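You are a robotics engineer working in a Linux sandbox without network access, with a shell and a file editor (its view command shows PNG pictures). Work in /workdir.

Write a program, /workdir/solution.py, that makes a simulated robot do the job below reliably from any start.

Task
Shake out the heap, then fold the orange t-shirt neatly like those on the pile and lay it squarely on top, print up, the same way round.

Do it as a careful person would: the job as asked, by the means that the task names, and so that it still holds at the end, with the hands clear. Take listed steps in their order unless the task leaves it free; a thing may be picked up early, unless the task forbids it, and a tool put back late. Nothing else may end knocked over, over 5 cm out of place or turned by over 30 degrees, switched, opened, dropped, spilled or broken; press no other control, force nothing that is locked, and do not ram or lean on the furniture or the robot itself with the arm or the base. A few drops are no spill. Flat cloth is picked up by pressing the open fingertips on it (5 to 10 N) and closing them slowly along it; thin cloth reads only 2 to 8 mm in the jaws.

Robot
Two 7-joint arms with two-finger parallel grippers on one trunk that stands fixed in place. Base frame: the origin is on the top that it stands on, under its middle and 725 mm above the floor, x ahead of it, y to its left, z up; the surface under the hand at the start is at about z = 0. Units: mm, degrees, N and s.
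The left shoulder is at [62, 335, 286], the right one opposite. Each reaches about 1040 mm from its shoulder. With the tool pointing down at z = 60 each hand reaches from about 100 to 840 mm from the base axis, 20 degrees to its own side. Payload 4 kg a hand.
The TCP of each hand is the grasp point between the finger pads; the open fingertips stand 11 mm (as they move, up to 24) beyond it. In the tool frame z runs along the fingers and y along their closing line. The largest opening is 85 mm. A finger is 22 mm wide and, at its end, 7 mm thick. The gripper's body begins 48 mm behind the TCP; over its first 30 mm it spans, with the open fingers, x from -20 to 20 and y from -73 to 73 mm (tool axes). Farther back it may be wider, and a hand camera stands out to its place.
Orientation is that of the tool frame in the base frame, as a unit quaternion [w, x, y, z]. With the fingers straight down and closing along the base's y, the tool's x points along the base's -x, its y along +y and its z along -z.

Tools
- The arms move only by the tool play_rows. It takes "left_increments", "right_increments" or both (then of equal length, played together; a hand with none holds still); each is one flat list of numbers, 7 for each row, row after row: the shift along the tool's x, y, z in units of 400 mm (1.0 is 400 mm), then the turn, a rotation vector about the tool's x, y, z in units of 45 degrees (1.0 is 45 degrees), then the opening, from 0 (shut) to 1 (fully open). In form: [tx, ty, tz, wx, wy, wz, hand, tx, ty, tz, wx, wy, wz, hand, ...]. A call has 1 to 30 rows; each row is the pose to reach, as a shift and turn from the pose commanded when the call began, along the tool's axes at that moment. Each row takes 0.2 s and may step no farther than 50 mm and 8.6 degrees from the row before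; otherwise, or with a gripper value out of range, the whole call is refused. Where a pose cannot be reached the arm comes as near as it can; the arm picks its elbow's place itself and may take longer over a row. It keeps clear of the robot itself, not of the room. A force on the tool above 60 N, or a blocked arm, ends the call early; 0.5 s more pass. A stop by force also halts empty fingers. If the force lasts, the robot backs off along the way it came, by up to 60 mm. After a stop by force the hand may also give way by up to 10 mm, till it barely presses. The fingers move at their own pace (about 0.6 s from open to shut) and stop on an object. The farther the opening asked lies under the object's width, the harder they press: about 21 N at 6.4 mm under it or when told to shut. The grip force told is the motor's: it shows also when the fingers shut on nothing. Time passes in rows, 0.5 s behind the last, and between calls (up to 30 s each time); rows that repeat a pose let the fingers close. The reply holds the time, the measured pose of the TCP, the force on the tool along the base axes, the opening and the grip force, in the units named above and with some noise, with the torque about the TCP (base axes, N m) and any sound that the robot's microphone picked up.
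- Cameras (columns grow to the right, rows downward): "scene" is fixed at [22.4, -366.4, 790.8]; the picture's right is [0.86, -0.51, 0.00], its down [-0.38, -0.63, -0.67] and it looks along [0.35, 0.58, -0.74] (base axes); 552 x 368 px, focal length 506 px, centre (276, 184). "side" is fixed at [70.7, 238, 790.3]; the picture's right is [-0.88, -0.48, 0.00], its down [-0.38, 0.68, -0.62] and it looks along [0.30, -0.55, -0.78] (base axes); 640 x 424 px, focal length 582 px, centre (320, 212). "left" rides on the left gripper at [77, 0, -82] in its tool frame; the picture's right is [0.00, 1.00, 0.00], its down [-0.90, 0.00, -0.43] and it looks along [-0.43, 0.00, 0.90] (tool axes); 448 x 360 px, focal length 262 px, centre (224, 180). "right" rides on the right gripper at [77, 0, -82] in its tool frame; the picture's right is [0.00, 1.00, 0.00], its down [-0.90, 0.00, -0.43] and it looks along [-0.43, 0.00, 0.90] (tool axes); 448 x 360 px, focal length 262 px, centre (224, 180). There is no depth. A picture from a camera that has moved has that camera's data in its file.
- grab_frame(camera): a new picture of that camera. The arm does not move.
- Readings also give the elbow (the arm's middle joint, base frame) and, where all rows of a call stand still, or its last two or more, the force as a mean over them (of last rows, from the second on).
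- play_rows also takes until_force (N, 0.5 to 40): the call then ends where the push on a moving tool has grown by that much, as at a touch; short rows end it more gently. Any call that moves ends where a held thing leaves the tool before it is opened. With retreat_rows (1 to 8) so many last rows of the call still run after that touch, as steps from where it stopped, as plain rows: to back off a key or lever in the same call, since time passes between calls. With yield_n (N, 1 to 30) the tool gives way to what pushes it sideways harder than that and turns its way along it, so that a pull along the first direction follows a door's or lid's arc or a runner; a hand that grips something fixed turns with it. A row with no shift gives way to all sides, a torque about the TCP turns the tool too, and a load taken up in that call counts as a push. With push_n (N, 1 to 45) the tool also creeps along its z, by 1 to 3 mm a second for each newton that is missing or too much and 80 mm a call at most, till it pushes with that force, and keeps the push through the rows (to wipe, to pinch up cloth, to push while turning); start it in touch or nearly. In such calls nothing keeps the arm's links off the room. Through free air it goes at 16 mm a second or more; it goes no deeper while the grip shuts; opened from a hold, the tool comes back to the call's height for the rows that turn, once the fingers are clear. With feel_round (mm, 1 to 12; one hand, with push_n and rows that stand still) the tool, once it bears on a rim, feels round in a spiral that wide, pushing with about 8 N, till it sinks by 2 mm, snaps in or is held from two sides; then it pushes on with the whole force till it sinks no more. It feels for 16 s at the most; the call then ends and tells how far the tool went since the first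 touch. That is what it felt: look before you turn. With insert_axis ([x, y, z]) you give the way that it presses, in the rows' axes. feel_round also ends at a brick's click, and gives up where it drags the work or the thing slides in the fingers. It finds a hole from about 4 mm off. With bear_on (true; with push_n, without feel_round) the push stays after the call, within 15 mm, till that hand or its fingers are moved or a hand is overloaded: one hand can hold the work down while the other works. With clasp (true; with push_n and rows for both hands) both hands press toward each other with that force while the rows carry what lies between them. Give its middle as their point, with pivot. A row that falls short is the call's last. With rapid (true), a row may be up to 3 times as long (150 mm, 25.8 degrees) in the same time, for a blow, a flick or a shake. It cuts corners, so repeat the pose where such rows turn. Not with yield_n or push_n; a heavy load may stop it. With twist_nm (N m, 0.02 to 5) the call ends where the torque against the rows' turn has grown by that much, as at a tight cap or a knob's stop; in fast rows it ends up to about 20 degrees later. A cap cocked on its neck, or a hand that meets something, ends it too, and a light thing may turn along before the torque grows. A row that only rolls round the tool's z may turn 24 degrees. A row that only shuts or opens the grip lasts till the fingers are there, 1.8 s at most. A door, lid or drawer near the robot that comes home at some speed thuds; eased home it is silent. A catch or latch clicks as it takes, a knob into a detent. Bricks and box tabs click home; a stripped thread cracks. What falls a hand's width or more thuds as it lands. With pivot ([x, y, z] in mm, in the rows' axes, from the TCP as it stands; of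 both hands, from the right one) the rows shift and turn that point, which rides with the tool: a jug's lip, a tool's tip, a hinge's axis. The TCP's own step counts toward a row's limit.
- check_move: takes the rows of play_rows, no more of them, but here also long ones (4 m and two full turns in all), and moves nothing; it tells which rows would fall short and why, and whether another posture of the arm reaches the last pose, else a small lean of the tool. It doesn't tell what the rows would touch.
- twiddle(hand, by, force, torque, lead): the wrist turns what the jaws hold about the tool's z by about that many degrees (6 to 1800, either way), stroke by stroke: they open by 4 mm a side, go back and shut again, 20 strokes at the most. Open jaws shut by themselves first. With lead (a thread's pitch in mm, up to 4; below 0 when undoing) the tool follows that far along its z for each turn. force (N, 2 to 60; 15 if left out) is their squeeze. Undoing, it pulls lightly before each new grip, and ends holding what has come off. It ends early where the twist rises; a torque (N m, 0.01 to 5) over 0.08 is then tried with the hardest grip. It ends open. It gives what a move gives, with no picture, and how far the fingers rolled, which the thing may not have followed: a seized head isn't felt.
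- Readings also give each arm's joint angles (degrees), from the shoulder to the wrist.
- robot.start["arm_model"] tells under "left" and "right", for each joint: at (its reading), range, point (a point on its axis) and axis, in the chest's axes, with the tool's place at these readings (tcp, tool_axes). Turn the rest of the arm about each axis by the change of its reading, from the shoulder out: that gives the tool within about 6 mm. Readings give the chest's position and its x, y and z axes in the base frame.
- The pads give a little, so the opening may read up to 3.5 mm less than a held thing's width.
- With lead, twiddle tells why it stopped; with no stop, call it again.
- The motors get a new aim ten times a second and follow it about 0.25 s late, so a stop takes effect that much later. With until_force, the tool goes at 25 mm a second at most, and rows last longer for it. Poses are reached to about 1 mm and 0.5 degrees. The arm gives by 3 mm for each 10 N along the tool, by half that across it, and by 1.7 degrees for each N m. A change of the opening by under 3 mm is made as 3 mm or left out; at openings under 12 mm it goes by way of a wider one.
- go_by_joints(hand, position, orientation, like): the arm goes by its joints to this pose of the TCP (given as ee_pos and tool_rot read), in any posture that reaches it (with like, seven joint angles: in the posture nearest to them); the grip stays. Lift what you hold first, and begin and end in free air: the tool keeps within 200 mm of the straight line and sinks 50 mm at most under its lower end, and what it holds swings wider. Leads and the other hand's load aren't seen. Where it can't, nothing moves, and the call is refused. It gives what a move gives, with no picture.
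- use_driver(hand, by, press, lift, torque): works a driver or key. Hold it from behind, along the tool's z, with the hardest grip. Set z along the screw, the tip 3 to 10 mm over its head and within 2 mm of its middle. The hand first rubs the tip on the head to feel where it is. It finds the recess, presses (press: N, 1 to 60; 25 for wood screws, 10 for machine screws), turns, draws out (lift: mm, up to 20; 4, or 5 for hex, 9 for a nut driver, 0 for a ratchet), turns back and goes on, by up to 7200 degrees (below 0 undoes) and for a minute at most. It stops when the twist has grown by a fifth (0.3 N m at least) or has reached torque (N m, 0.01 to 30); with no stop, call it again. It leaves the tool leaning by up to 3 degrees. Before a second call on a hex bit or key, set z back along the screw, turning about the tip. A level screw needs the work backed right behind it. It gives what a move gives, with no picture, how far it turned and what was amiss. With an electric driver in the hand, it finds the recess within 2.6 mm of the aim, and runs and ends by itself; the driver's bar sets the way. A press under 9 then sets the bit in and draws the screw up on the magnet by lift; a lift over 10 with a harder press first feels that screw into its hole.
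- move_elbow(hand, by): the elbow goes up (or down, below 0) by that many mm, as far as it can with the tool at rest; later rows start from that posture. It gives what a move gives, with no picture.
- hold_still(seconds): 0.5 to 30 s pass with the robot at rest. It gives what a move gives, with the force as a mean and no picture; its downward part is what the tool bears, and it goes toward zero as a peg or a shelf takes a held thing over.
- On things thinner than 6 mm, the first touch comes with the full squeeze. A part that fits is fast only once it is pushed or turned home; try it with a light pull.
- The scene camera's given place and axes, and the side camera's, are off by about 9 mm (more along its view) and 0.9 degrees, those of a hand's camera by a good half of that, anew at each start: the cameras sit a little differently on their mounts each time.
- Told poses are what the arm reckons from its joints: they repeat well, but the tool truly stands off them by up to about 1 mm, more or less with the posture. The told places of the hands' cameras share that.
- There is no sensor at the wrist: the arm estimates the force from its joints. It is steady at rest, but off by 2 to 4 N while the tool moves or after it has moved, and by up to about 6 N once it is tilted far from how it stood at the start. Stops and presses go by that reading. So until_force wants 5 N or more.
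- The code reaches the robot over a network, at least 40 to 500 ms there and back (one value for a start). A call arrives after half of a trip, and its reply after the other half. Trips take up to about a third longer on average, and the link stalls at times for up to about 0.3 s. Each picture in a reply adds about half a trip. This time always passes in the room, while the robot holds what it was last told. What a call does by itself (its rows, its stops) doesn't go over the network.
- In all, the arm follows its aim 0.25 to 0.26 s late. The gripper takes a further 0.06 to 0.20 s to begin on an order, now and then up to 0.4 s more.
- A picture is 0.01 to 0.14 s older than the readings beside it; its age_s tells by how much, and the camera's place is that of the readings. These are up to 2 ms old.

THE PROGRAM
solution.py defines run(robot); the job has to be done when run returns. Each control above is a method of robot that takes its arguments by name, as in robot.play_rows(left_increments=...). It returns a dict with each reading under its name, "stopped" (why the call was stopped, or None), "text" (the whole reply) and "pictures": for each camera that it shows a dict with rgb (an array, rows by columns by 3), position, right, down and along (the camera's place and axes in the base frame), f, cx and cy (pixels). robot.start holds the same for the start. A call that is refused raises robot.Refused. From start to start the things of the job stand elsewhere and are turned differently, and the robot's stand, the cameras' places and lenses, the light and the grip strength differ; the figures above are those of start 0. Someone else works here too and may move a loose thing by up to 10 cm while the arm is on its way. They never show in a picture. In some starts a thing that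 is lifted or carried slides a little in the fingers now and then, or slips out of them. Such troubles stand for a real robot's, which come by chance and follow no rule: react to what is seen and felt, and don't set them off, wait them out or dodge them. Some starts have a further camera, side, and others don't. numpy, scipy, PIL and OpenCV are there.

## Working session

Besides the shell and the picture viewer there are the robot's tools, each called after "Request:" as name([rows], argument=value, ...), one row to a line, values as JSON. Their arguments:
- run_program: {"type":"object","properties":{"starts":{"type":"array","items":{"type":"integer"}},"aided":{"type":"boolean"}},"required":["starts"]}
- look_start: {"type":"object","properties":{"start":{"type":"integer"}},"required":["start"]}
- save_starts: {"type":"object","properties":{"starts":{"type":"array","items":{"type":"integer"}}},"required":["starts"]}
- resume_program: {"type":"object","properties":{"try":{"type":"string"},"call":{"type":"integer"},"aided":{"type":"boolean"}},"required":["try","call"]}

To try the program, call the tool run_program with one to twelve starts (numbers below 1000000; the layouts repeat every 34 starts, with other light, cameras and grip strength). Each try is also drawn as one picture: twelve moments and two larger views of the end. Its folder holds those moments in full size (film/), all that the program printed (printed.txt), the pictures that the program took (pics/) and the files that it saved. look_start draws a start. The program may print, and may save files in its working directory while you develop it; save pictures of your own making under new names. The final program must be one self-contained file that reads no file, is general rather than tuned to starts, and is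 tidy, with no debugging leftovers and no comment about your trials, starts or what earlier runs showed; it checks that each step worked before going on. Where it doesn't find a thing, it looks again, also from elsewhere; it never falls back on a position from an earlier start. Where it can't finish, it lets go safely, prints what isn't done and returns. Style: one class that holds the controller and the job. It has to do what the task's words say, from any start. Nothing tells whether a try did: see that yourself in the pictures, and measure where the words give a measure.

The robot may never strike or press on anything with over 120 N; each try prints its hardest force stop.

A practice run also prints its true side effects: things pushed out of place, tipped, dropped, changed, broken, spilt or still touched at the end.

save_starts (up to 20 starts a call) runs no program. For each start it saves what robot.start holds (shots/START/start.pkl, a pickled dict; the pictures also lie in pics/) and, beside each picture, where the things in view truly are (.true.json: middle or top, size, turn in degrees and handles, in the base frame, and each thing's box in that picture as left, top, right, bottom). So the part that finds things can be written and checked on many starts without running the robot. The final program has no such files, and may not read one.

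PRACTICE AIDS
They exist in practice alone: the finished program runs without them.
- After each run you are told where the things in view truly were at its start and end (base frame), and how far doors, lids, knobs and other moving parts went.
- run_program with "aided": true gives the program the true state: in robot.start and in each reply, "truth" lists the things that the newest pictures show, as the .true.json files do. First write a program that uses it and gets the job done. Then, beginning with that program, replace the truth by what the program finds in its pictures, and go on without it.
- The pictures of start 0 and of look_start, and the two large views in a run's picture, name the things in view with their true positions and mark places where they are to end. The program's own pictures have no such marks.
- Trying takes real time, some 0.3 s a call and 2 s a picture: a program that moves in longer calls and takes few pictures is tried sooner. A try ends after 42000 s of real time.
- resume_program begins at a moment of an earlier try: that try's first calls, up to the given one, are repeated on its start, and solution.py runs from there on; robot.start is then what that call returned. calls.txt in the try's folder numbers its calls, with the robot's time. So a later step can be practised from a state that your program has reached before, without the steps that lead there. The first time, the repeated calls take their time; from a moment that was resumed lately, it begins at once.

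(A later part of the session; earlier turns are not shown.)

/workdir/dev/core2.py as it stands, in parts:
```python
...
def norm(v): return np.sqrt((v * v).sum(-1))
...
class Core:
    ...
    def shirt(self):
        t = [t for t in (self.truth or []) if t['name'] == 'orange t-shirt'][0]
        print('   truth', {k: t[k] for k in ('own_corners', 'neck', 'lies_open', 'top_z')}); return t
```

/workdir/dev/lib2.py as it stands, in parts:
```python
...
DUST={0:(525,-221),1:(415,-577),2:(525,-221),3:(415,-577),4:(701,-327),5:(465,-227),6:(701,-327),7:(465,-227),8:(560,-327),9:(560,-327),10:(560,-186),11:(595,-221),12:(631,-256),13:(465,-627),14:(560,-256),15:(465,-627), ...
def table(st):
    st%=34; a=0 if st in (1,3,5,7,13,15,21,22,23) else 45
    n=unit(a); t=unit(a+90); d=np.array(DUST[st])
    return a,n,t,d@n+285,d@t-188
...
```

```bash
cd /workdir; cat dev/tv.py; cat dev/tile.py; ls runs/007_start85/pics | grep png | tr '\n' ' '; for s in 4 38 17 74 72 106 6 40 51 85 119; do echo "== $s"; grep -E "half span|neck at|^\(" runs/007_start$s/printed.txt | tr '\n' ' '; grep truth runs/007_start$s/printed.txt | sed -n 2,3p | sed 's/\.0//g; s/own_corners//; s/truth//' ; done
```

```text
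# table-frame ortho views:  tv.py out cols z d0 d1 v0 v1 res files...
import sys,json,cv2,numpy as np,re
sys.path.insert(0,'/workdir/dev'); from lib2 import table
def load(f):
    p=json.load(open(f.replace('.png','.json'))); p['rgb']=cv2.imread(f)[...,::-1].copy(); return p
def tview(f,z,d0,d1,v0,v1,res,grid=50):
    st=int(re.search(r'(?:start|shots/)(\d+)',f).group(1)); a,n,t,wd,re_=table(st); p=load(f)
    D,V=np.meshgrid(np.arange(d0,d1,res),np.arange(v1,v0,-res),indexing='ij')
    P=np.dstack([n[0]*(wd-D)+t[0]*(re_+V),n[1]*(wd-D)+t[1]*(re_+V),np.full(D.shape,z)])-p['position']
    w=P@p['along']; u=P@p['right']/w*p['f']+p['cx']-.5; v=P@p['down']/w*p['f']+p['cy']-.5
    im=cv2.remap(p['rgb'],u.astype('f4'),v.astype('f4'),cv2.INTER_CUBIC); im[w<0]=0
    for d in range(int(np.ceil(d0/grid))*grid,int(d1),grid):
        for x in range(int(np.ceil(v0/grid))*grid,int(v1),grid): cv2.circle(im,(int((v1-x)/res),int((d-d0)/res)),1,(0,0,255),-1)
        if d%100==0: cv2.putText(im,str(d),(0,int((d-d0)/res)+4),0,.4,(255,255,0),1)
    for x in range(int(np.ceil(v0/100))*100,int(v1),100): cv2.putText(im,str(x),(int((v1-x)/res)-12,im.shape[0]-3),0,.4,(255,255,0),1)
    cv2.putText(im,f.replace('runs/','').replace('pics/','').replace('.png','').replace('start','s'),(30,14),0,0.45,(0,255,255),1)
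    return im
if __name__=='__main__':
    out,cols=sys.argv[1],int(sys.argv[2]); A=list(map(float,sys.argv[3:9])); ims=[tview(f,*A) for f in sys.argv[9:]]
    while len(ims)%cols: ims.append(np.zeros_like(ims[0]))
    cv2.imwrite(out,np.vstack([np.hstack(ims[i:i+cols]) for i in range(0,len(ims),cols)])[...,::-1],[cv2.IMWRITE_JPEG_QUALITY,88])
import sys,cv2,numpy as np,json,os
# tile.py out cols width files...
out,cols,w=sys.argv[1],int(sys.argv[2]),int(sys.argv[3]); ims=[]
h=None
for f in sys.argv[4:]:
    im=cv2.imread(f)
    if h is None: h=int(im.shape[0]*w/im.shape[1])
    s=min(w/im.shape[1],h/im.shape[0]); im=cv2.resize(im,None,fx=s,fy=s,interpolation=cv2.INTER_CUBIC if s>1 else cv2.INTER_AREA)[:h,:w]
    c=np.zeros((h,w,3),np.uint8); c[:im.shape[0],:im.shape[1]]=im
    cv2.putText(c,f.replace('runs/','').replace('pics/','').replace('.png','').replace('start','s'),(3,14),0,0.45,(0,255,255),1); ims.append(c)
while len(ims)%cols: ims.append(np.zeros_like(ims[0]))
cv2.imwrite(out,np.vstack([np.hstack(ims[i:i+cols]) for i in range(0,len(ims),cols)]),[cv2.IMWRITE_JPEG_QUALITY,88])
000_left.png 000_right.png 000_scene.png 000_side.png 017_left.png 018_right.png 019_scene.png 027_scene.png 032_left.png 033_right.png 034_scene.png 042_scene.png 048_left.png 049_right.png 050_scene.png 056_scene.png 061_left.png 062_right.png 063_scene.png 071_scene.png 075_left.png 076_right.png 077_scene.png 084_scene.png 089_right.png 090_scene.png == 4
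('a', 25, 35, 'hem', 'collar') half span 224.7997497869195 neck at -16.25323741082507 112.58366788156867     {'': [[349, 87, 3], [548, -101, 2], [434, -345, 9], [146, -27, 18]], 'neck': [383, -100, 11], 'lies_open': 0.63, 'top_z': 34}
    {'': [[382, -72, 14], [382, -352, 2], [369, -394, 5], [93, -81, 7]], 'neck': [146, -313, 2], 'lies_open': 0.63, 'top_z': 41}
== 38
('a', 35, 0, 'hem', 'fold') half span 221.9329428951394 neck at -9.60963228984628 126.2563066434859     {'': [[363, 111, 2], [561, -107, 2], [428, -329, 13], [143, -26, 24]], 'neck': [375, -90, 15], 'lies_open': 0.63, 'top_z': 39}
    {'': [[343, 106, 9], [544, -133, 11], [365, -371, 9], [134, -66, 11]], 'neck': [143, -292, 2], 'lies_open': 0.88, 'top_z': 30}
== 17
('a', 25, 35, 'collar', 'fold') half span 219.74048402491016 neck at -13.336946380156629 118.72710668273201     {'': [[350, 105, 2], [544, -91, 5], [426, -329, 13], [147, -28, 21]], 'neck': [372, -86, 6], 'lies_open': 0.62, 'top_z': 36}
    {'': [[317, 103, 2], [535, -100, 4], [367, -359, 10], [97, -76, 10]], 'neck': [139, -290, 2], 'lies_open': 0.9, 'top_z': 33}
== 74
('a1', 35, 35, 'collar', 'collar') half span 219.42675301716667 neck at -12.906155995885264 137.54247030430227     {'': [[350, 125, 4], [561, -100, 2], [425, -330, 14], [146, -29, 19]], 'neck': [364, -91, 6], 'lies_open': 0.63, 'top_z': 35}
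    {'': [[335, 118, 5], [549, -107, 2], [403, -260, 13], [141, -59, 18]], 'neck': [157, -228, 18], 'lies_open': 0.76, 'top_z': 44}
== 72
('b', 25, 35, 'hem', 'collar') half span 223.02824399630188 neck at -9.684879618353515 126.13565359079882     {'': [[353, 98, 10], [565, -104, 2], [444, -341, 15], [148, -22, 19]], 'neck': [379, -101, 7], 'lies_open': 0.61, 'top_z': 33}
    {'': [[426, 181, 2], [632, -44, 10], [438, -263, 10], [236, -14, 9]], 'neck': [234, -215, 2], 'lies_open': 0.91, 'top_z': 34}
== 106
('b', 35, 35, 'hem', 'fold') half span 223.065200105035 neck at -66.19082135926979 -98.44427442865957     {'': [[271, 185, 24], [260, 148, 1], [382, 78, 1], [145, -30, 23]], 'neck': [341, 75, 26], 'lies_open': 0.29, 'top_z': 49}
    {'': [[505, -132, 26], [429, -224, 23], [396, -213, 6], [647, -150, 20]], 'neck': [509, -16, 4], 'lies_open': 0.28, 'top_z': 60}
== 6
('b', 25, 0, 'collar', 'collar') half span 214.12394450392847 neck at -19.06188227374463 137.4877981647168     {'': [[348, 123, 4], [560, -90, 2], [431, -335, 16], [150, -35, 18]], 'neck': [370, -94, 6], 'lies_open': 0.64, 'top_z': 37}
    {'': [[429, 172, 2], [649, -52, 2], [471, -276, 8], [211, -29, 11]], 'neck': [255, -244, 3], 'lies_open': 0.93, 'top_z': 36}
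== 40
('b', 25, 35, 'collar', 'fold') half span 227.12917365857794 neck at -35.28279138741892 -51.830248233168604     {'': [[271, 187, 25], [259, 92, 2], [374, 79, 1], [142, -27, 24]], 'neck': [312, 98, 32], 'lies_open': 0.3, 'top_z': 58}
    {'': [[459, -306, 2], [266, -288, 2], [425, -252, 9], [564, -126, 22]], 'neck': [589, -95, 2], 'lies_open': 0.53, 'top_z': 40}
== 51
('b', 18, 35, 'hem1', 'collar') half span 244.73826273255455 neck at 15.077392428718044 168.10092872304554     {'': [[401, 104, 2], [598, -136, 2], [441, -346, 12], [131, -21, 12]], 'neck': [360, -111, 6], 'lies_open': 0.68, 'top_z': 29}
    {'': [[426, 183, 3], [648, -50, 7], [436, -271, 6], [225, -20, 12]], 'neck': [235, -221, 2], 'lies_open': 0.93, 'top_z': 35}
== 85
('b', 18, 35, 'hem', 'fold') half span 244.41723113814442 neck at 14.559694091808474 169.69683352364876     {'': [[394, 109, 2], [596, -135, 4], [441, -342, 8], [129, -21, 11]], 'neck': [355, -110, 6], 'lies_open': 0.68, 'top_z': 27}
    {'': [[427, 179, 8], [644, -53, 8], [443, -276, 1], [230, -30, 12]], 'neck': [235, -223, 2], 'lies_open': 0.93, 'top_z': 32}
== 119
('b', 35, 35, 'collar', 'collar') half span 243.85186625274196 neck at 11.64720865626864 170.30074142679868     {'': [[391, 103, 6], [609, -133, 7], [460, -353, 16], [142, -34, 8]], 'neck': [367, -122, 6], 'lies_open': 0.67, 'top_z': 33}
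    {'': [[432, 181, 9], [649, -51, 8], [452, -280, 7], [235, -28, 12]], 'neck': [233, -218, 2], 'lies_open': 0.92, 'top_z': 36}
```

```bash
cd /workdir; P=runs/007_start85/pics; python3 dev/tile.py dev/t.jpg 4 448 $P/017_left.png $P/018_right.png $P/027_scene.png $P/032_left.png $P/033_right.png $P/042_scene.png $P/048_left.png $P/049_right.png $P/056_scene.png $P/061_left.png $P/062_right.png $P/071_scene.png $P/075_left.png $P/076_right.png $P/084_scene.png $P/089_right.png
```

```text
(no output)
```

View /workdir/dev/t.jpg

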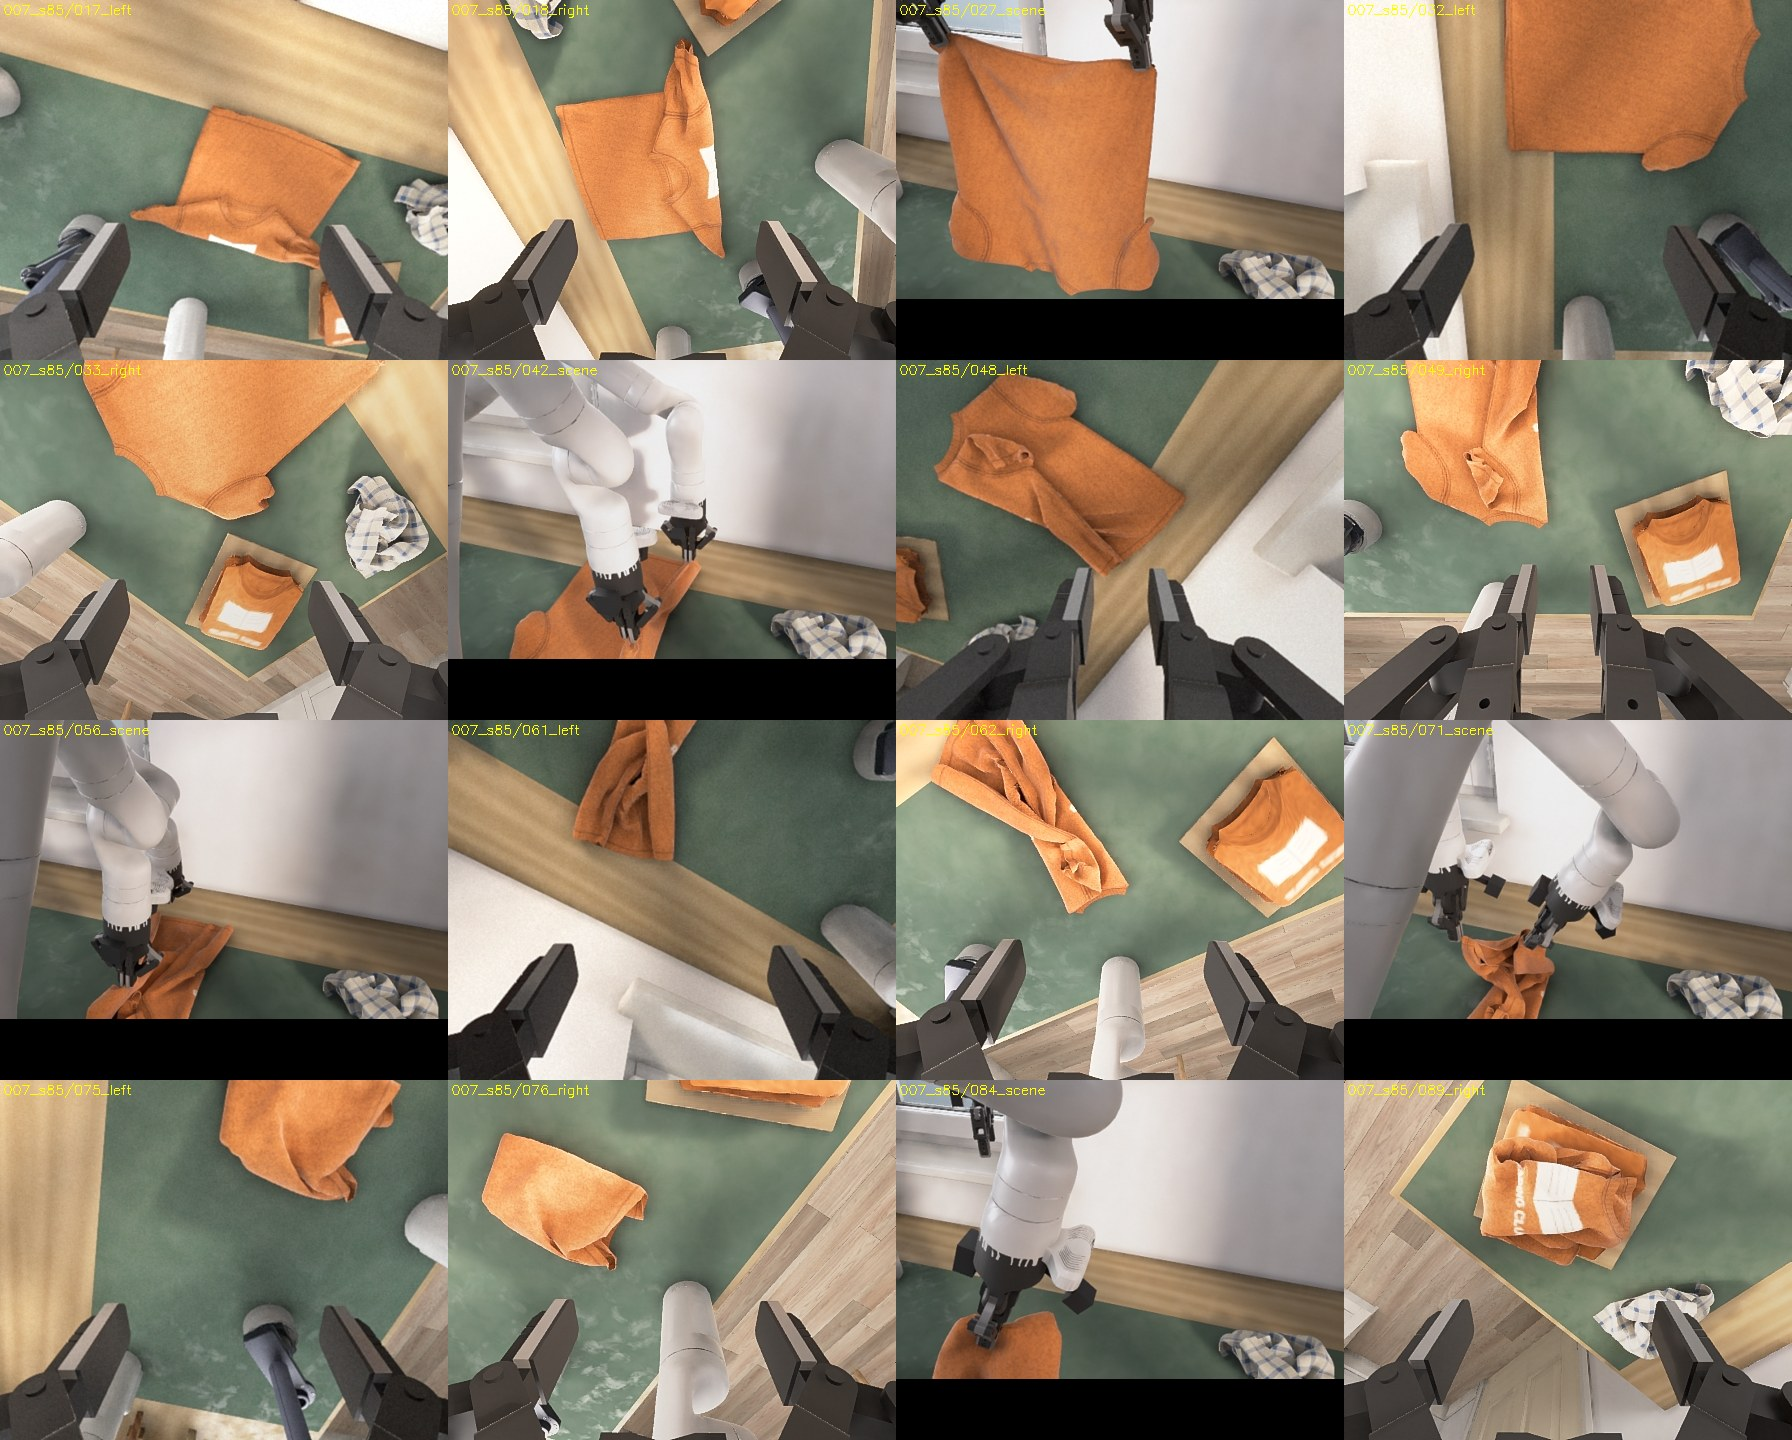

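```bash
cd /workdir; cat > dev/mos.py <<'E'
# mos.py out cols cx cy heading W H res z  run:idx ...   (idx-th left/right pair of a run) ; up = heading
import sys,json,glob,cv2,numpy as np,os
def load(f):
    p=json.load(open(f.replace('.png','.json'))); p['rgb']=cv2.imread(f)[...,::-1].copy(); return p
def ortho(ps,c,heading,W,H,res,z):
    e=np.array([np.cos(np.radians(heading)),np.sin(np.radians(heading))]); r=np.array([e[1],-e[0]])
    Y,X=np.meshgrid(np.arange(H/2,-H/2,-res),np.arange(-W/2,W/2,res),indexing='ij')
    Q=np.dstack([c[0]+X*r[0]+Y*e[0],c[1]+X*r[1]+Y*e[1],np.full(X.shape,z)]); out=np.zeros(X.shape+(3,),np.uint8); best=np.full(X.shape,-1e9)
    for p in ps:
        P=Q-p['position']; w=P@p['along']; u=P@p['right']/w*p['f']+p['cx']-.5; v=P@p['down']/w*p['f']+p['cy']-.5
        im=cv2.remap(p['rgb'],u.astype('f4'),v.astype('f4'),cv2.INTER_CUBIC); h,wd=p['rgb'].shape[:2]
        ok=(w>0)&(u>0)&(u<wd-1)&(v>0)&(v<h-1); sc=np.where(ok,-np.linalg.norm(P[...,:2],axis=-1)-1000*((v>205)&(wd<500)),-1e9)
        m=sc>best; out[m]=im[m]; best[m]=sc[m]
    for y in range(-int(H/2)//50*50,int(H/2)+1,50):
        for x in range(-int(W/2)//50*50,int(W/2)+1,50): cv2.circle(out,(int((x+W/2)/res),int((H/2-y)/res)),2 if x==0 and y==0 else 1,(0,0,255),-1)
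    return out
def looks(run):
    fs=sorted(glob.glob(f'/workdir/runs/{run}/pics/*_left.png')+glob.glob(f'/workdir/runs/{run}/pics/*_right.png')); G=[]; last=-9
    for f in fs:
        k=int(os.path.basename(f)[:3])
        if k==0: continue
        if k>last+1: G.append([])
        G[-1].append(f); last=k
    return G
if __name__=='__main__':
    out,cols=sys.argv[1],int(sys.argv[2]); cx,cy,hd,W,H,res,z=map(float,sys.argv[3:10]); ims=[]
    for a in sys.argv[10:]:
        run,ks=a.split(':'); run=run.replace('s','_start')
        for k in ks.split(','):
            G=looks(run); im=ortho([load(f) for f in G[int(k)]] if int(k)<len(G) else [],(cx,cy),hd,W,H,res,z); cv2.putText(im,f'{run[4:]}:{k}',(3,14),0,.45,(0,255,255),1); ims.append(im)
    while len(ims)%cols: ims.append(np.zeros_like(ims[0]))
    cv2.imwrite(out,np.vstack([np.hstack(ims[i:i+cols]) for i in range(0,len(ims),cols)])[...,::-1],[cv2.IMWRITE_JPEG_QUALITY,88])
E
python3 dev/mos.py dev/t.jpg 5 375 -90 225 540 560 1.5 5 007s72:0,1,2,3,4 007s6:0,1,2,3,4 007s51:0,1,2,3,4 007s119:0,1,2,3,4
```

```text
(no output)
```

View /workdir/dev/t.jpg

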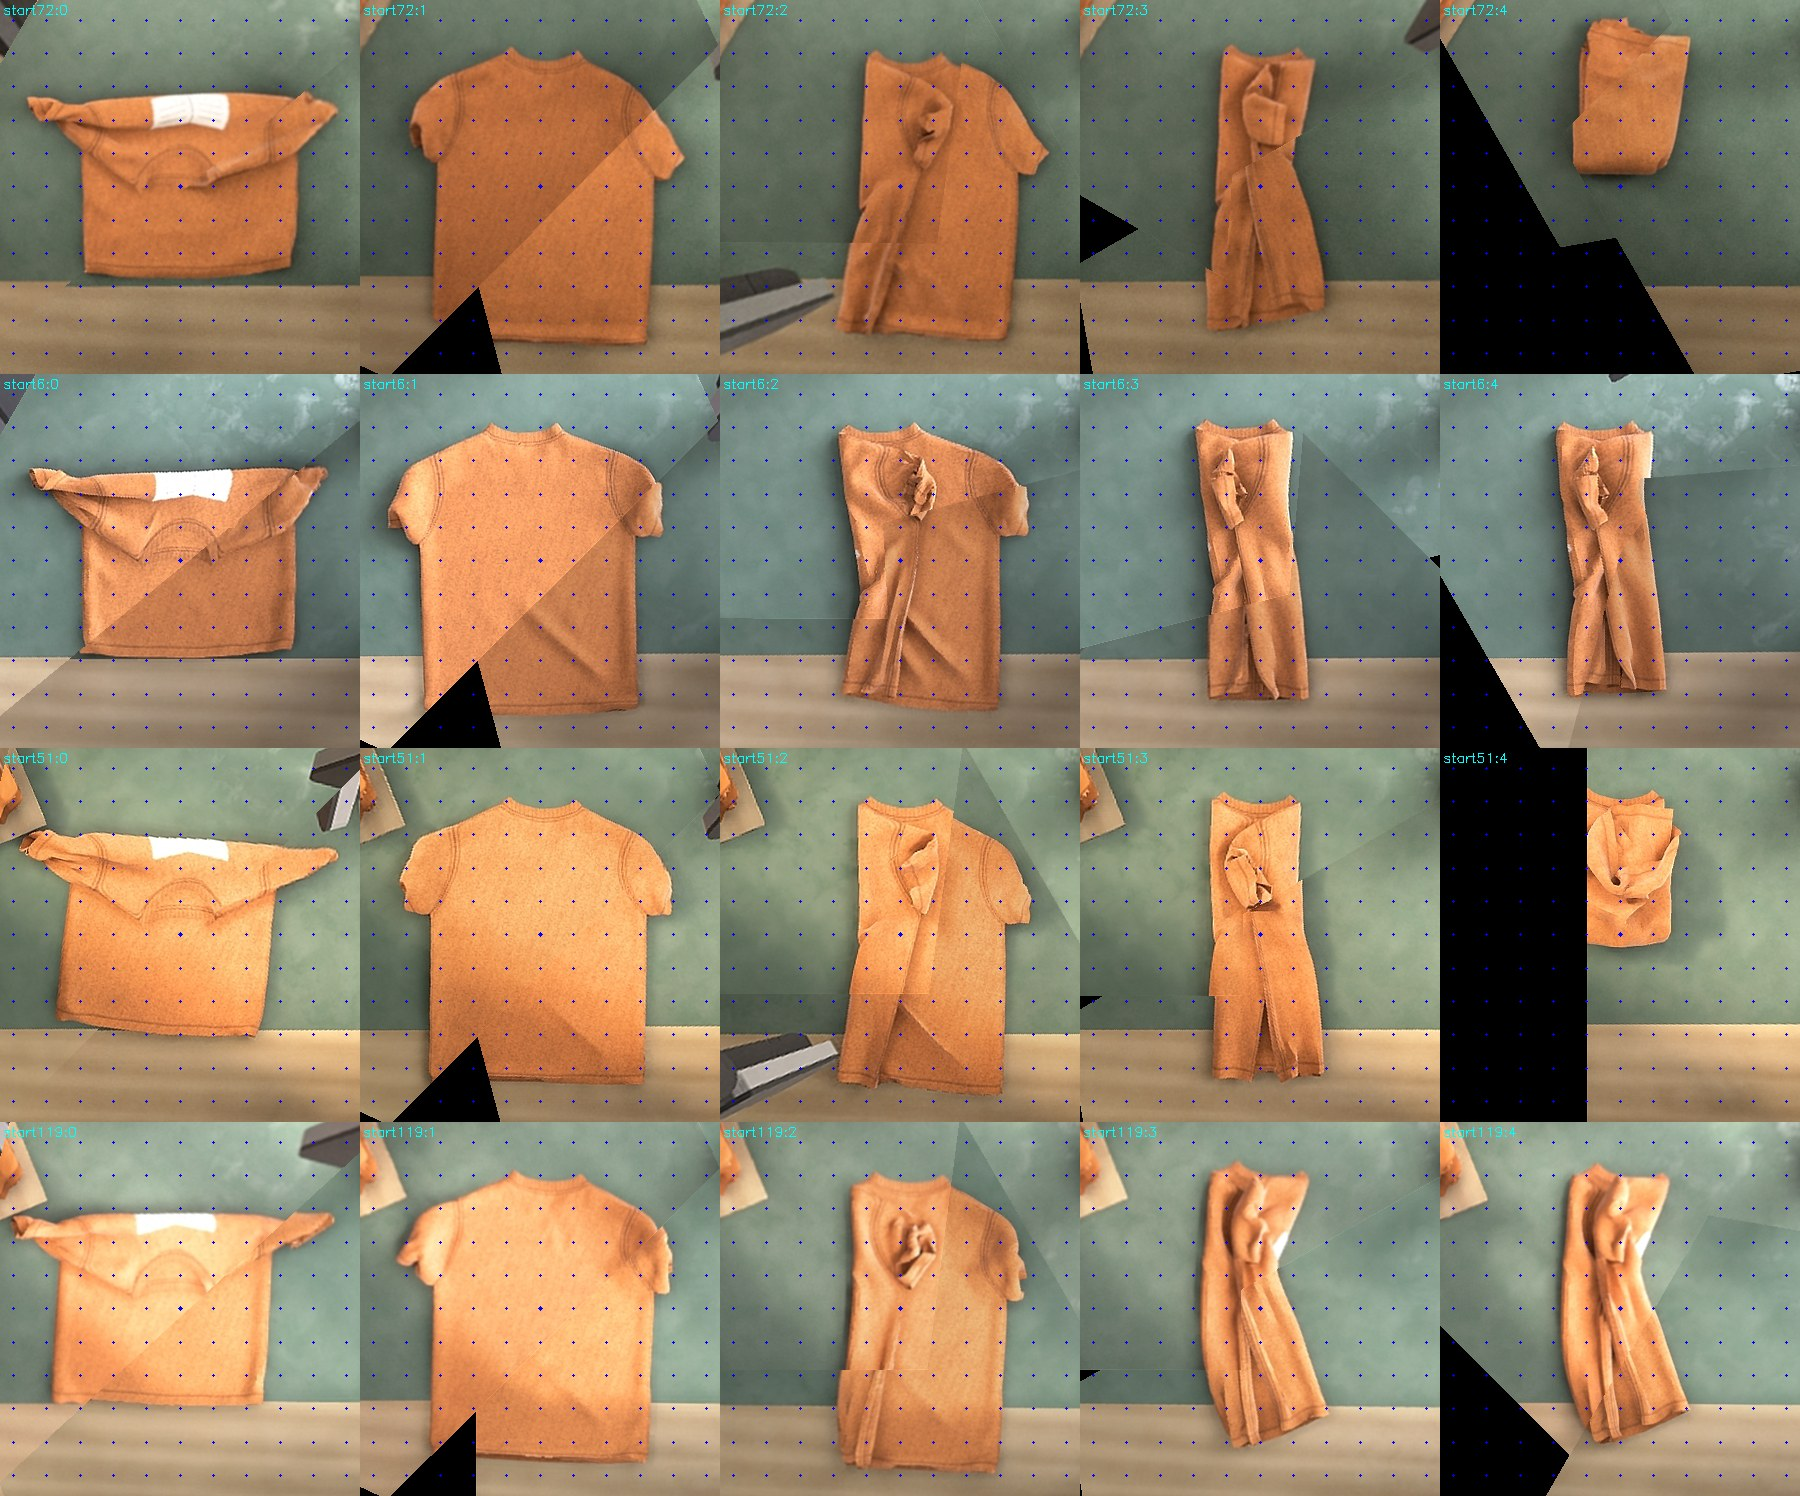

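```bash
cd /workdir; python3 dev/mos.py dev/t.jpg 5 340 -110 225 540 560 1.5 5 007s38:0,1,2,3,4 007s17:0,1,2,3 007s4:1 007s74:1,2 007s106:0 007s40:0,1; for s in 106 40 4; do grep -E "^\[" runs/007_start$s/printed.txt | head -7 | cut -c1-150; grep NOTE runs/007_start$s/printed.txt | head -3 | cut -c1-200; done
```

```text
[   65s sim 21.4] low l:[368.7, -125.1, 29.5] F[0.3, 0.0, -1.7] w41.9 r:[580.7, -184.3, 29.2] F[1.0, -0.8, 1.0] w42.2 
[  442s sim 30.0] shut l:[370.0, -128.2, 26.0] F[-0.7, -1.1, 7.1] w6.9 r:[583.0, -181.7, 26.0] F[-0.1, 1.9, 6.9] w7.3 
[  581s sim 33.6] up l:[281.2, 110.8, 440.6] F[-0.5, 1.6, -2.6] w3.6 r:[586.3, -190.9, 437.9] F[-2.6, 0.9, 0.7] w6.9 
[  649s sim 35.5] taut l:[269.0, 123.9, 439.8] F[-0.4, 2.7, -1.6] w3.6 r:[599.5, -204.8, 437.9] F[0.3, -0.3, 0.6] w0.0 stopped in row 4 (left hand): t
[  742s sim 38.8] shaken l:[282.0, 111.2, 440.6] F[-0.8, 1.4, -2.9] w3.6 r:[585.9, -192.4, 438.0] F[-1.1, 0.0, 0.9] w0.0 
[  895s sim 43.9] laid l:[139.2, -19.7, 32.0] F[1.3, 2.1, 1.6] w3.6 r:[454.5, -337.0, 31.6] F[-0.2, -0.1, 1.2] w0.0 
[  946s sim 45.5] let go l:[138.4, -20.3, 147.2] F[0.1, 0.5, -0.9] w25.7 r:[455.4, -335.3, 147.7] F[0.1, 0.1, 0.2] w26.1 
   NOTE ["stopped in row 4 (left hand): the force on the tool changed by as much as was asked; the commanded pose now lies on the row's line, as far along as the tool got"]
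   NOTE ['left hand out of reach, approached as far as the arm can: row 8 (row 8: joint 4 at its end (1 is at the shoulder); short by 3.0 mm and 0.0 degrees)', 'stopped in row 8 (left hand): the force
[   85s sim 17.8] low l:[384.1, -114.1, 29.1] F[0.1, 1.4, -0.4] w41.1 r:[559.6, -245.6, 29.8] F[-0.4, 1.6, 0.6] w39.6 
[  452s sim 26.1] shut l:[384.3, -115.9, 26.4] F[-1.1, 2.5, 8.2] w3.2 r:[561.6, -245.4, 27.0] F[-1.5, 1.3, 6.9] w6.0 
[  580s sim 29.6] up l:[282.2, 111.7, 439.7] F[0.6, 0.1, -0.1] w3.2 r:[587.8, -192.0, 437.7] F[-1.5, 1.3, -0.2] w6.0 
[  651s sim 31.7] taut l:[266.5, 127.8, 439.2] F[0.0, 1.5, -1.0] w3.2 r:[601.7, -207.7, 437.9] F[-0.9, -1.8, 0.9] w0.0 stopped in row 4 (left hand): t
[  728s sim 34.7] shaken l:[278.5, 114.2, 439.7] F[-1.7, 1.6, -1.1] w3.2 r:[589.6, -195.5, 437.7] F[0.2, 1.9, 1.2] w0.0 
[  865s sim 39.7] laid l:[137.0, -18.4, 33.2] F[1.2, 2.4, 2.9] w3.2 r:[456.0, -339.4, 32.9] F[-1.6, 0.1, 0.7] w0.0 
[  913s sim 41.2] let go l:[136.6, -17.4, 146.5] F[-0.2, 1.2, -0.1] w26.0 r:[457.8, -339.0, 147.3] F[-0.2, 0.9, -1.8] w26.0 
   NOTE ["stopped in row 4 (left hand): the force on the tool changed by as much as was asked; the commanded pose now lies on the row's line, as far along as the tool got"]
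   NOTE ['left hand out of reach, approached as far as the arm can: row 4 (row 4: the arm would meet the other arm; short by 25.0 mm and 1.0 degrees)']
   NOTE ['left hand out of reach, approached as far as the arm can: row 1 (row 1: the arm would meet the other arm; short by 42.0 mm and 2.0 degrees)', 'right hand out of reach, approached as far as t
[   47s sim 16.4] low l:[368.8, -125.0, 28.9] F[1.8, -1.8, 1.9] w41.2 r:[580.9, -183.4, 28.9] F[-0.7, 1.7, 0.1] w42.8 
[  428s sim 24.9] shut l:[369.4, -126.9, 26.8] F[-1.1, -2.0, 6.8] w5.2 r:[582.1, -181.7, 26.1] F[-0.3, 3.7, 6.9] w4.3 
[  589s sim 28.4] up l:[283.0, 111.9, 438.5] F[0.6, -2.4, 2.1] w3.2 r:[587.9, -191.8, 437.9] F[-3.3, 0.8, -0.9] w4.3 
[  657s sim 30.3] taut l:[268.0, 126.4, 439.6] F[4.6, -4.0, 2.6] w3.2 r:[600.9, -204.8, 436.8] F[-4.3, 3.9, -0.2] w4.3 stopped in row 4 (left hand): t
[  745s sim 33.2] shaken l:[279.9, 113.0, 439.4] F[3.1, -1.1, -0.5] w3.2 r:[588.4, -195.7, 436.9] F[-2.6, 2.1, -0.8] w4.3 
[  914s sim 38.8] laid l:[139.5, -19.2, 32.0] F[2.7, 0.4, 3.3] w3.2 r:[456.2, -336.9, 33.4] F[-2.4, 1.7, 1.7] w4.3 
[  951s sim 41.0] let go l:[137.5, -19.3, 146.5] F[-0.3, -1.7, 0.3] w26.5 r:[455.3, -337.3, 146.7] F[0.4, 2.6, -1.3] w26.5 
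   NOTE ["stopped in row 4 (left hand): the force on the tool changed by as much as was asked; the commanded pose now lies on the row's line, as far along as the tool got"]
```

View /workdir/dev/t.jpg

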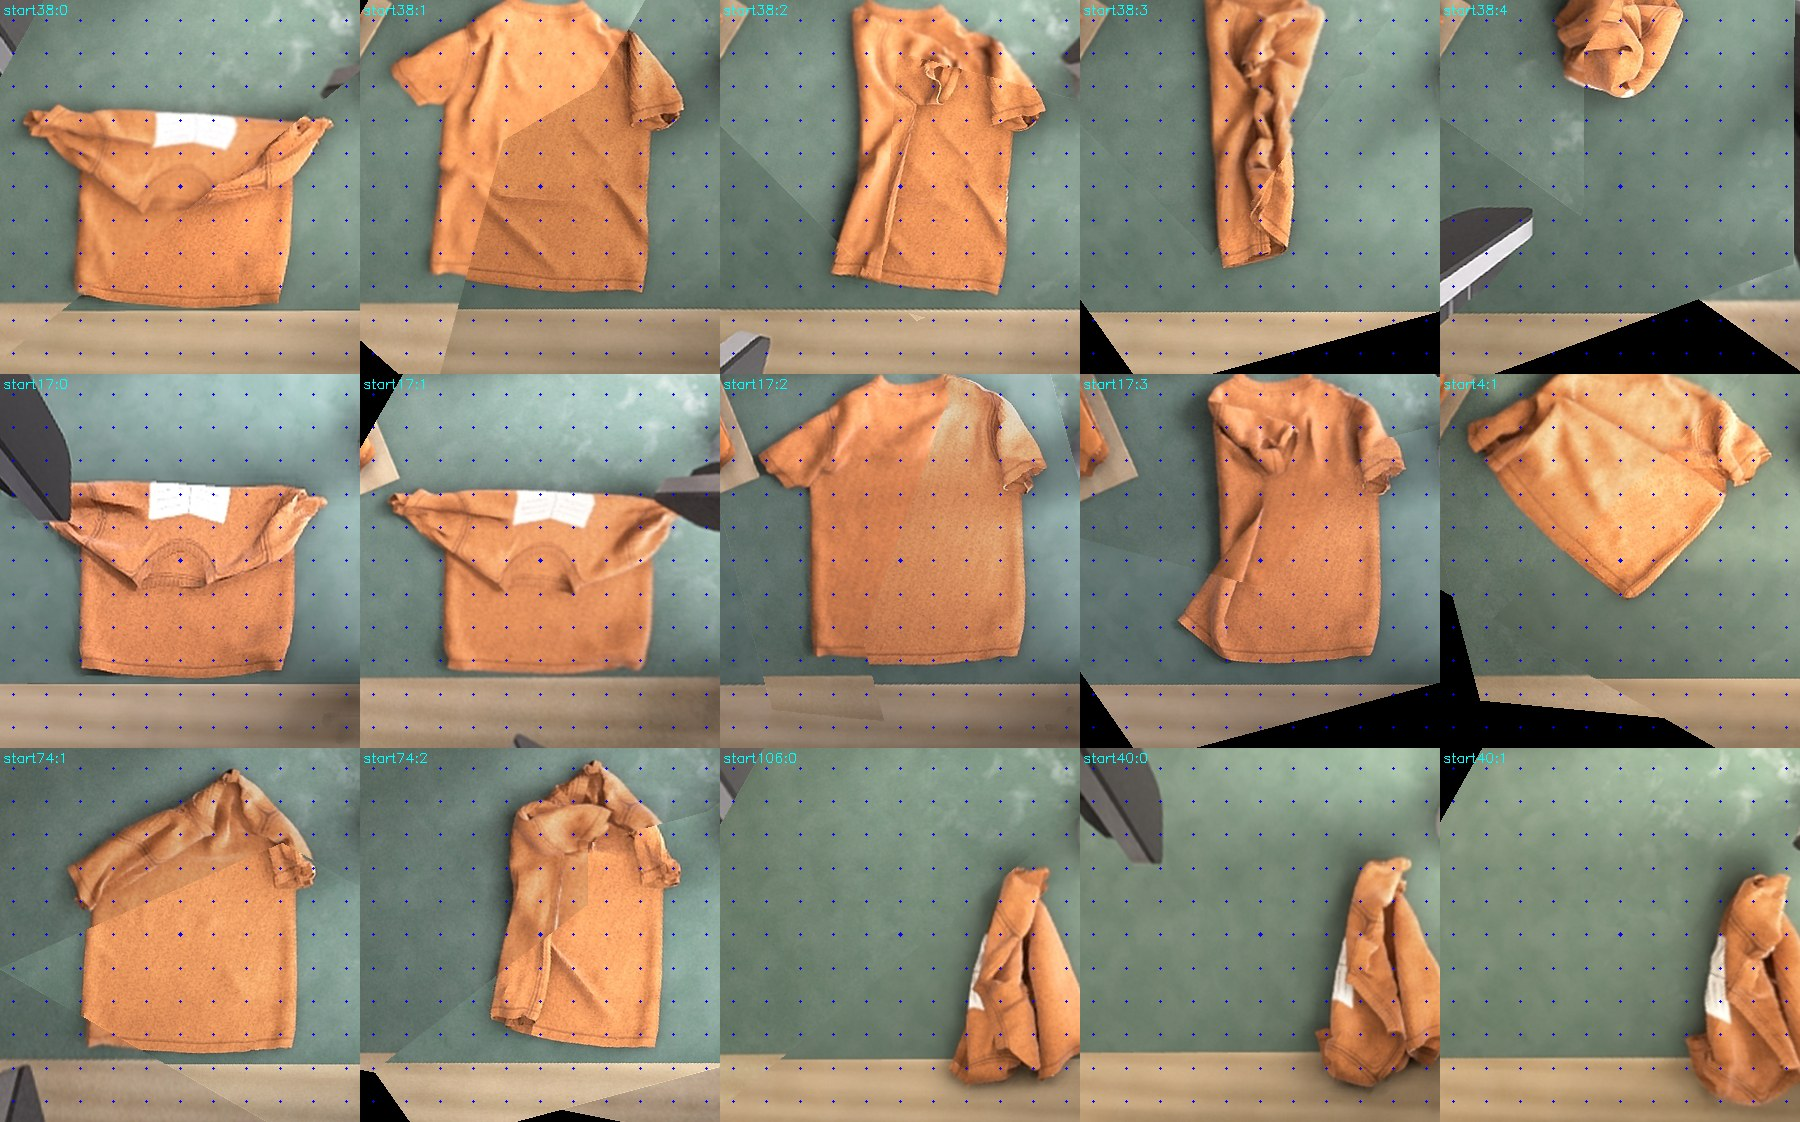

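```bash
cd /workdir; cat > dev/colours.py <<'E'
import sys,glob,re,json; sys.path.insert(0,'/workdir/dev')
import numpy as np,cv2
from lib2 import table,DUST
from mos import load
rows=[]
fs=sorted(glob.glob('shots/*/pics/*.png'))+sorted(glob.glob('runs/00[567]_*/pics/0[0-3]*.png'))
for f in fs:
    st=int(re.search(r'(?:start|shots/)(\d+)',f).group(1)); a,n,t,wd,re_=table(st); p=load(f)
    lab=cv2.cvtColor(cv2.GaussianBlur(p['rgb'],(0,0),1).astype('f4')/255,cv2.COLOR_RGB2Lab)
    def samp(d0,d1,v0,v1):
        D,V=np.meshgrid(np.arange(d0,d1,6.),np.arange(v0,v1,6.)); P=np.dstack([n[0]*(wd-D)+t[0]*(re_+V),n[1]*(wd-D)+t[1]*(re_+V),0*D]).reshape(-1,3)-p['position']
        w=P@p['along']; u=(P@p['right']/w*p['f']+p['cx']).astype(int); v=(P@p['down']/w*p['f']+p['cy']).astype(int); h,W=lab.shape[:2]
        ok=(w>0)&(u>=0)&(u<W)&(v>=0)&(v<(h if W>500 else 215)); return lab[v[ok],u[ok]]
    wood=samp(20,110,50,1000); wood=wood[wood[:,2]>6]; mat=samp(220,780,50,1000); mat=mat[mat[:,1]<-4]; o=lab[lab[...,1]>17]
    if len(wood)>200 and len(o)>500 and len(mat)>200: rows.append((f,*np.median(wood,0),np.percentile(wood[:,1],90),*np.median(mat,0),*np.median(o,0),np.percentile(o[:,1],10)))
R=np.array([r[1:] for r in rows]); print(len(R)); names='wL wa wb wa90 mL ma mb oL oa ob oa10'.split()
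for i,k in enumerate(names): print(k,np.round(np.percentile(R[:,i],[0,2,10,50,90,98,100]),1))
for i in np.argsort(R[:,8]-R[:,3])[:8]: print(rows[i][0],np.round(R[i]))
E
python3 dev/colours.py; python3 - <<'E'
import json,glob
for f in sorted(glob.glob('/workdir/shots/0/pics/*.true.json'))[:1]:
    for t in json.load(open(f))['things'][:3]: print(t)
E
```

```text
327
wL [31.1 37.2 43.  53.4 66.4 74.2 85. ]
wa [ 0.7  1.9  2.9  4.8  7.4  9.5 24.7]
wb [10.3 11.2 12.6 18.3 22.7 27.1 34.4]
wa90 [ 1.3  2.4  3.6  5.6  9.4 22.  28. ]
mL [26.6 32.9 37.7 50.2 59.9 69.5 83.4]
ma [-13.4 -11.2 -10.1  -8.3  -6.5  -5.4  -5. ]
mb [-1.4 -1.   1.6  5.5  9.4 12.2 13.6]
oL [30.5 36.8 41.8 52.1 66.9 72.8 76.4]
oa [17.9 19.  20.1 23.1 26.3 28.7 30.8]
ob [21.3 25.3 27.9 32.8 41.6 46.6 49.1]
oa10 [17.1 17.4 17.6 18.7 21.4 23.2 25.2]
runs/006_start15/pics/035_right.png [69.  7. 22. 28. 63. -9.  6. 75. 25. 43. 18.]
runs/006_start3/pics/021_side.png [52.  3. 19. 21. 38. -8.  5. 65. 19. 28. 17.]
runs/007_start119/pics/027_scene.png [51. 25. 33. 27. 52. -8.  7. 51. 25. 34. 22.]
runs/007_start85/pics/027_scene.png [59. 24. 34. 28. 39. -8.  5. 59. 27. 41. 24.]
runs/006_start1/pics/027_left.png [52.  7. 18. 22. 47. -9.  5. 56. 20. 28. 18.]
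runs/006_start4/pics/016_side.png [41.  7. 17. 22. 38. -5.  5. 41. 23. 31. 20.]
runs/006_start3/pics/036_left.png [ 49.   3.  18.  23.  53. -11.   6.  53.  23.  37.  21.]
runs/006_start15/pics/032_scene.png [ 60.   5.  19.  23.  66. -10.   5.  73.  24.  36.  18.]
{'name': 'orange t-shirt', 'centre': [312.0, 15.0, 32.0], 'corners': [[212.0, -36.0, 4.0], [436.0, -16.0, 8.0], [407.0, 69.0, 2.0], [190.0, 17.0, 3.0]], 'top_z': 111.0, 'own_corners': [[269.0, -52.0, 1.0], [306.0, 12.0, 1.0], [421.0, -4.0, 1.0], [218.0, 16.0, 1.0]], 'lies_open': 0.21, 'neck': [380.0, 69.0, 5.0], 'box': [125, 0, 236, 149]}
{'name': 'folded orange t-shirt', 'centre': [345.0, -415.0, 37.0], 'size': [189.0, 229.0, 21.0], 'yaw': -29.0, 'tilt': 0, 'foot_top_z': [27.0, 48.0]}
{'name': 'checked duster', 'centre': [525.0, -221.0, 21.0], 'corners': [[542.0, -359.0, 1.0], [615.0, -265.0, 10.0], [513.0, -124.0, 4.0], [453.0, -147.0, 14.0]], 'top_z': 56.0, 'own_corners': [[520.0, -249.0, 1.0], [482.0, -140.0, 1.0], [514.0, -173.0, 44.0], [542.0, -359.0, 1.0]], 'lies_open': 0.21, 'box': [5, 157, 120, 242]}
```

```bash
cd /workdir; python3 dev/tile.py dev/t.jpg 6 300 $(for s in 0 1 5 8 21 23 32 13 17; do echo shots/$s/pics/000_left.png shots/$s/pics/000_right.png shots/$s/pics/000_scene.png; done) runs/007_start85/pics/084_scene.png runs/007_start85/pics/089_right.png runs/007_start85/pics/090_scene.png
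```

```text
(no output)
```

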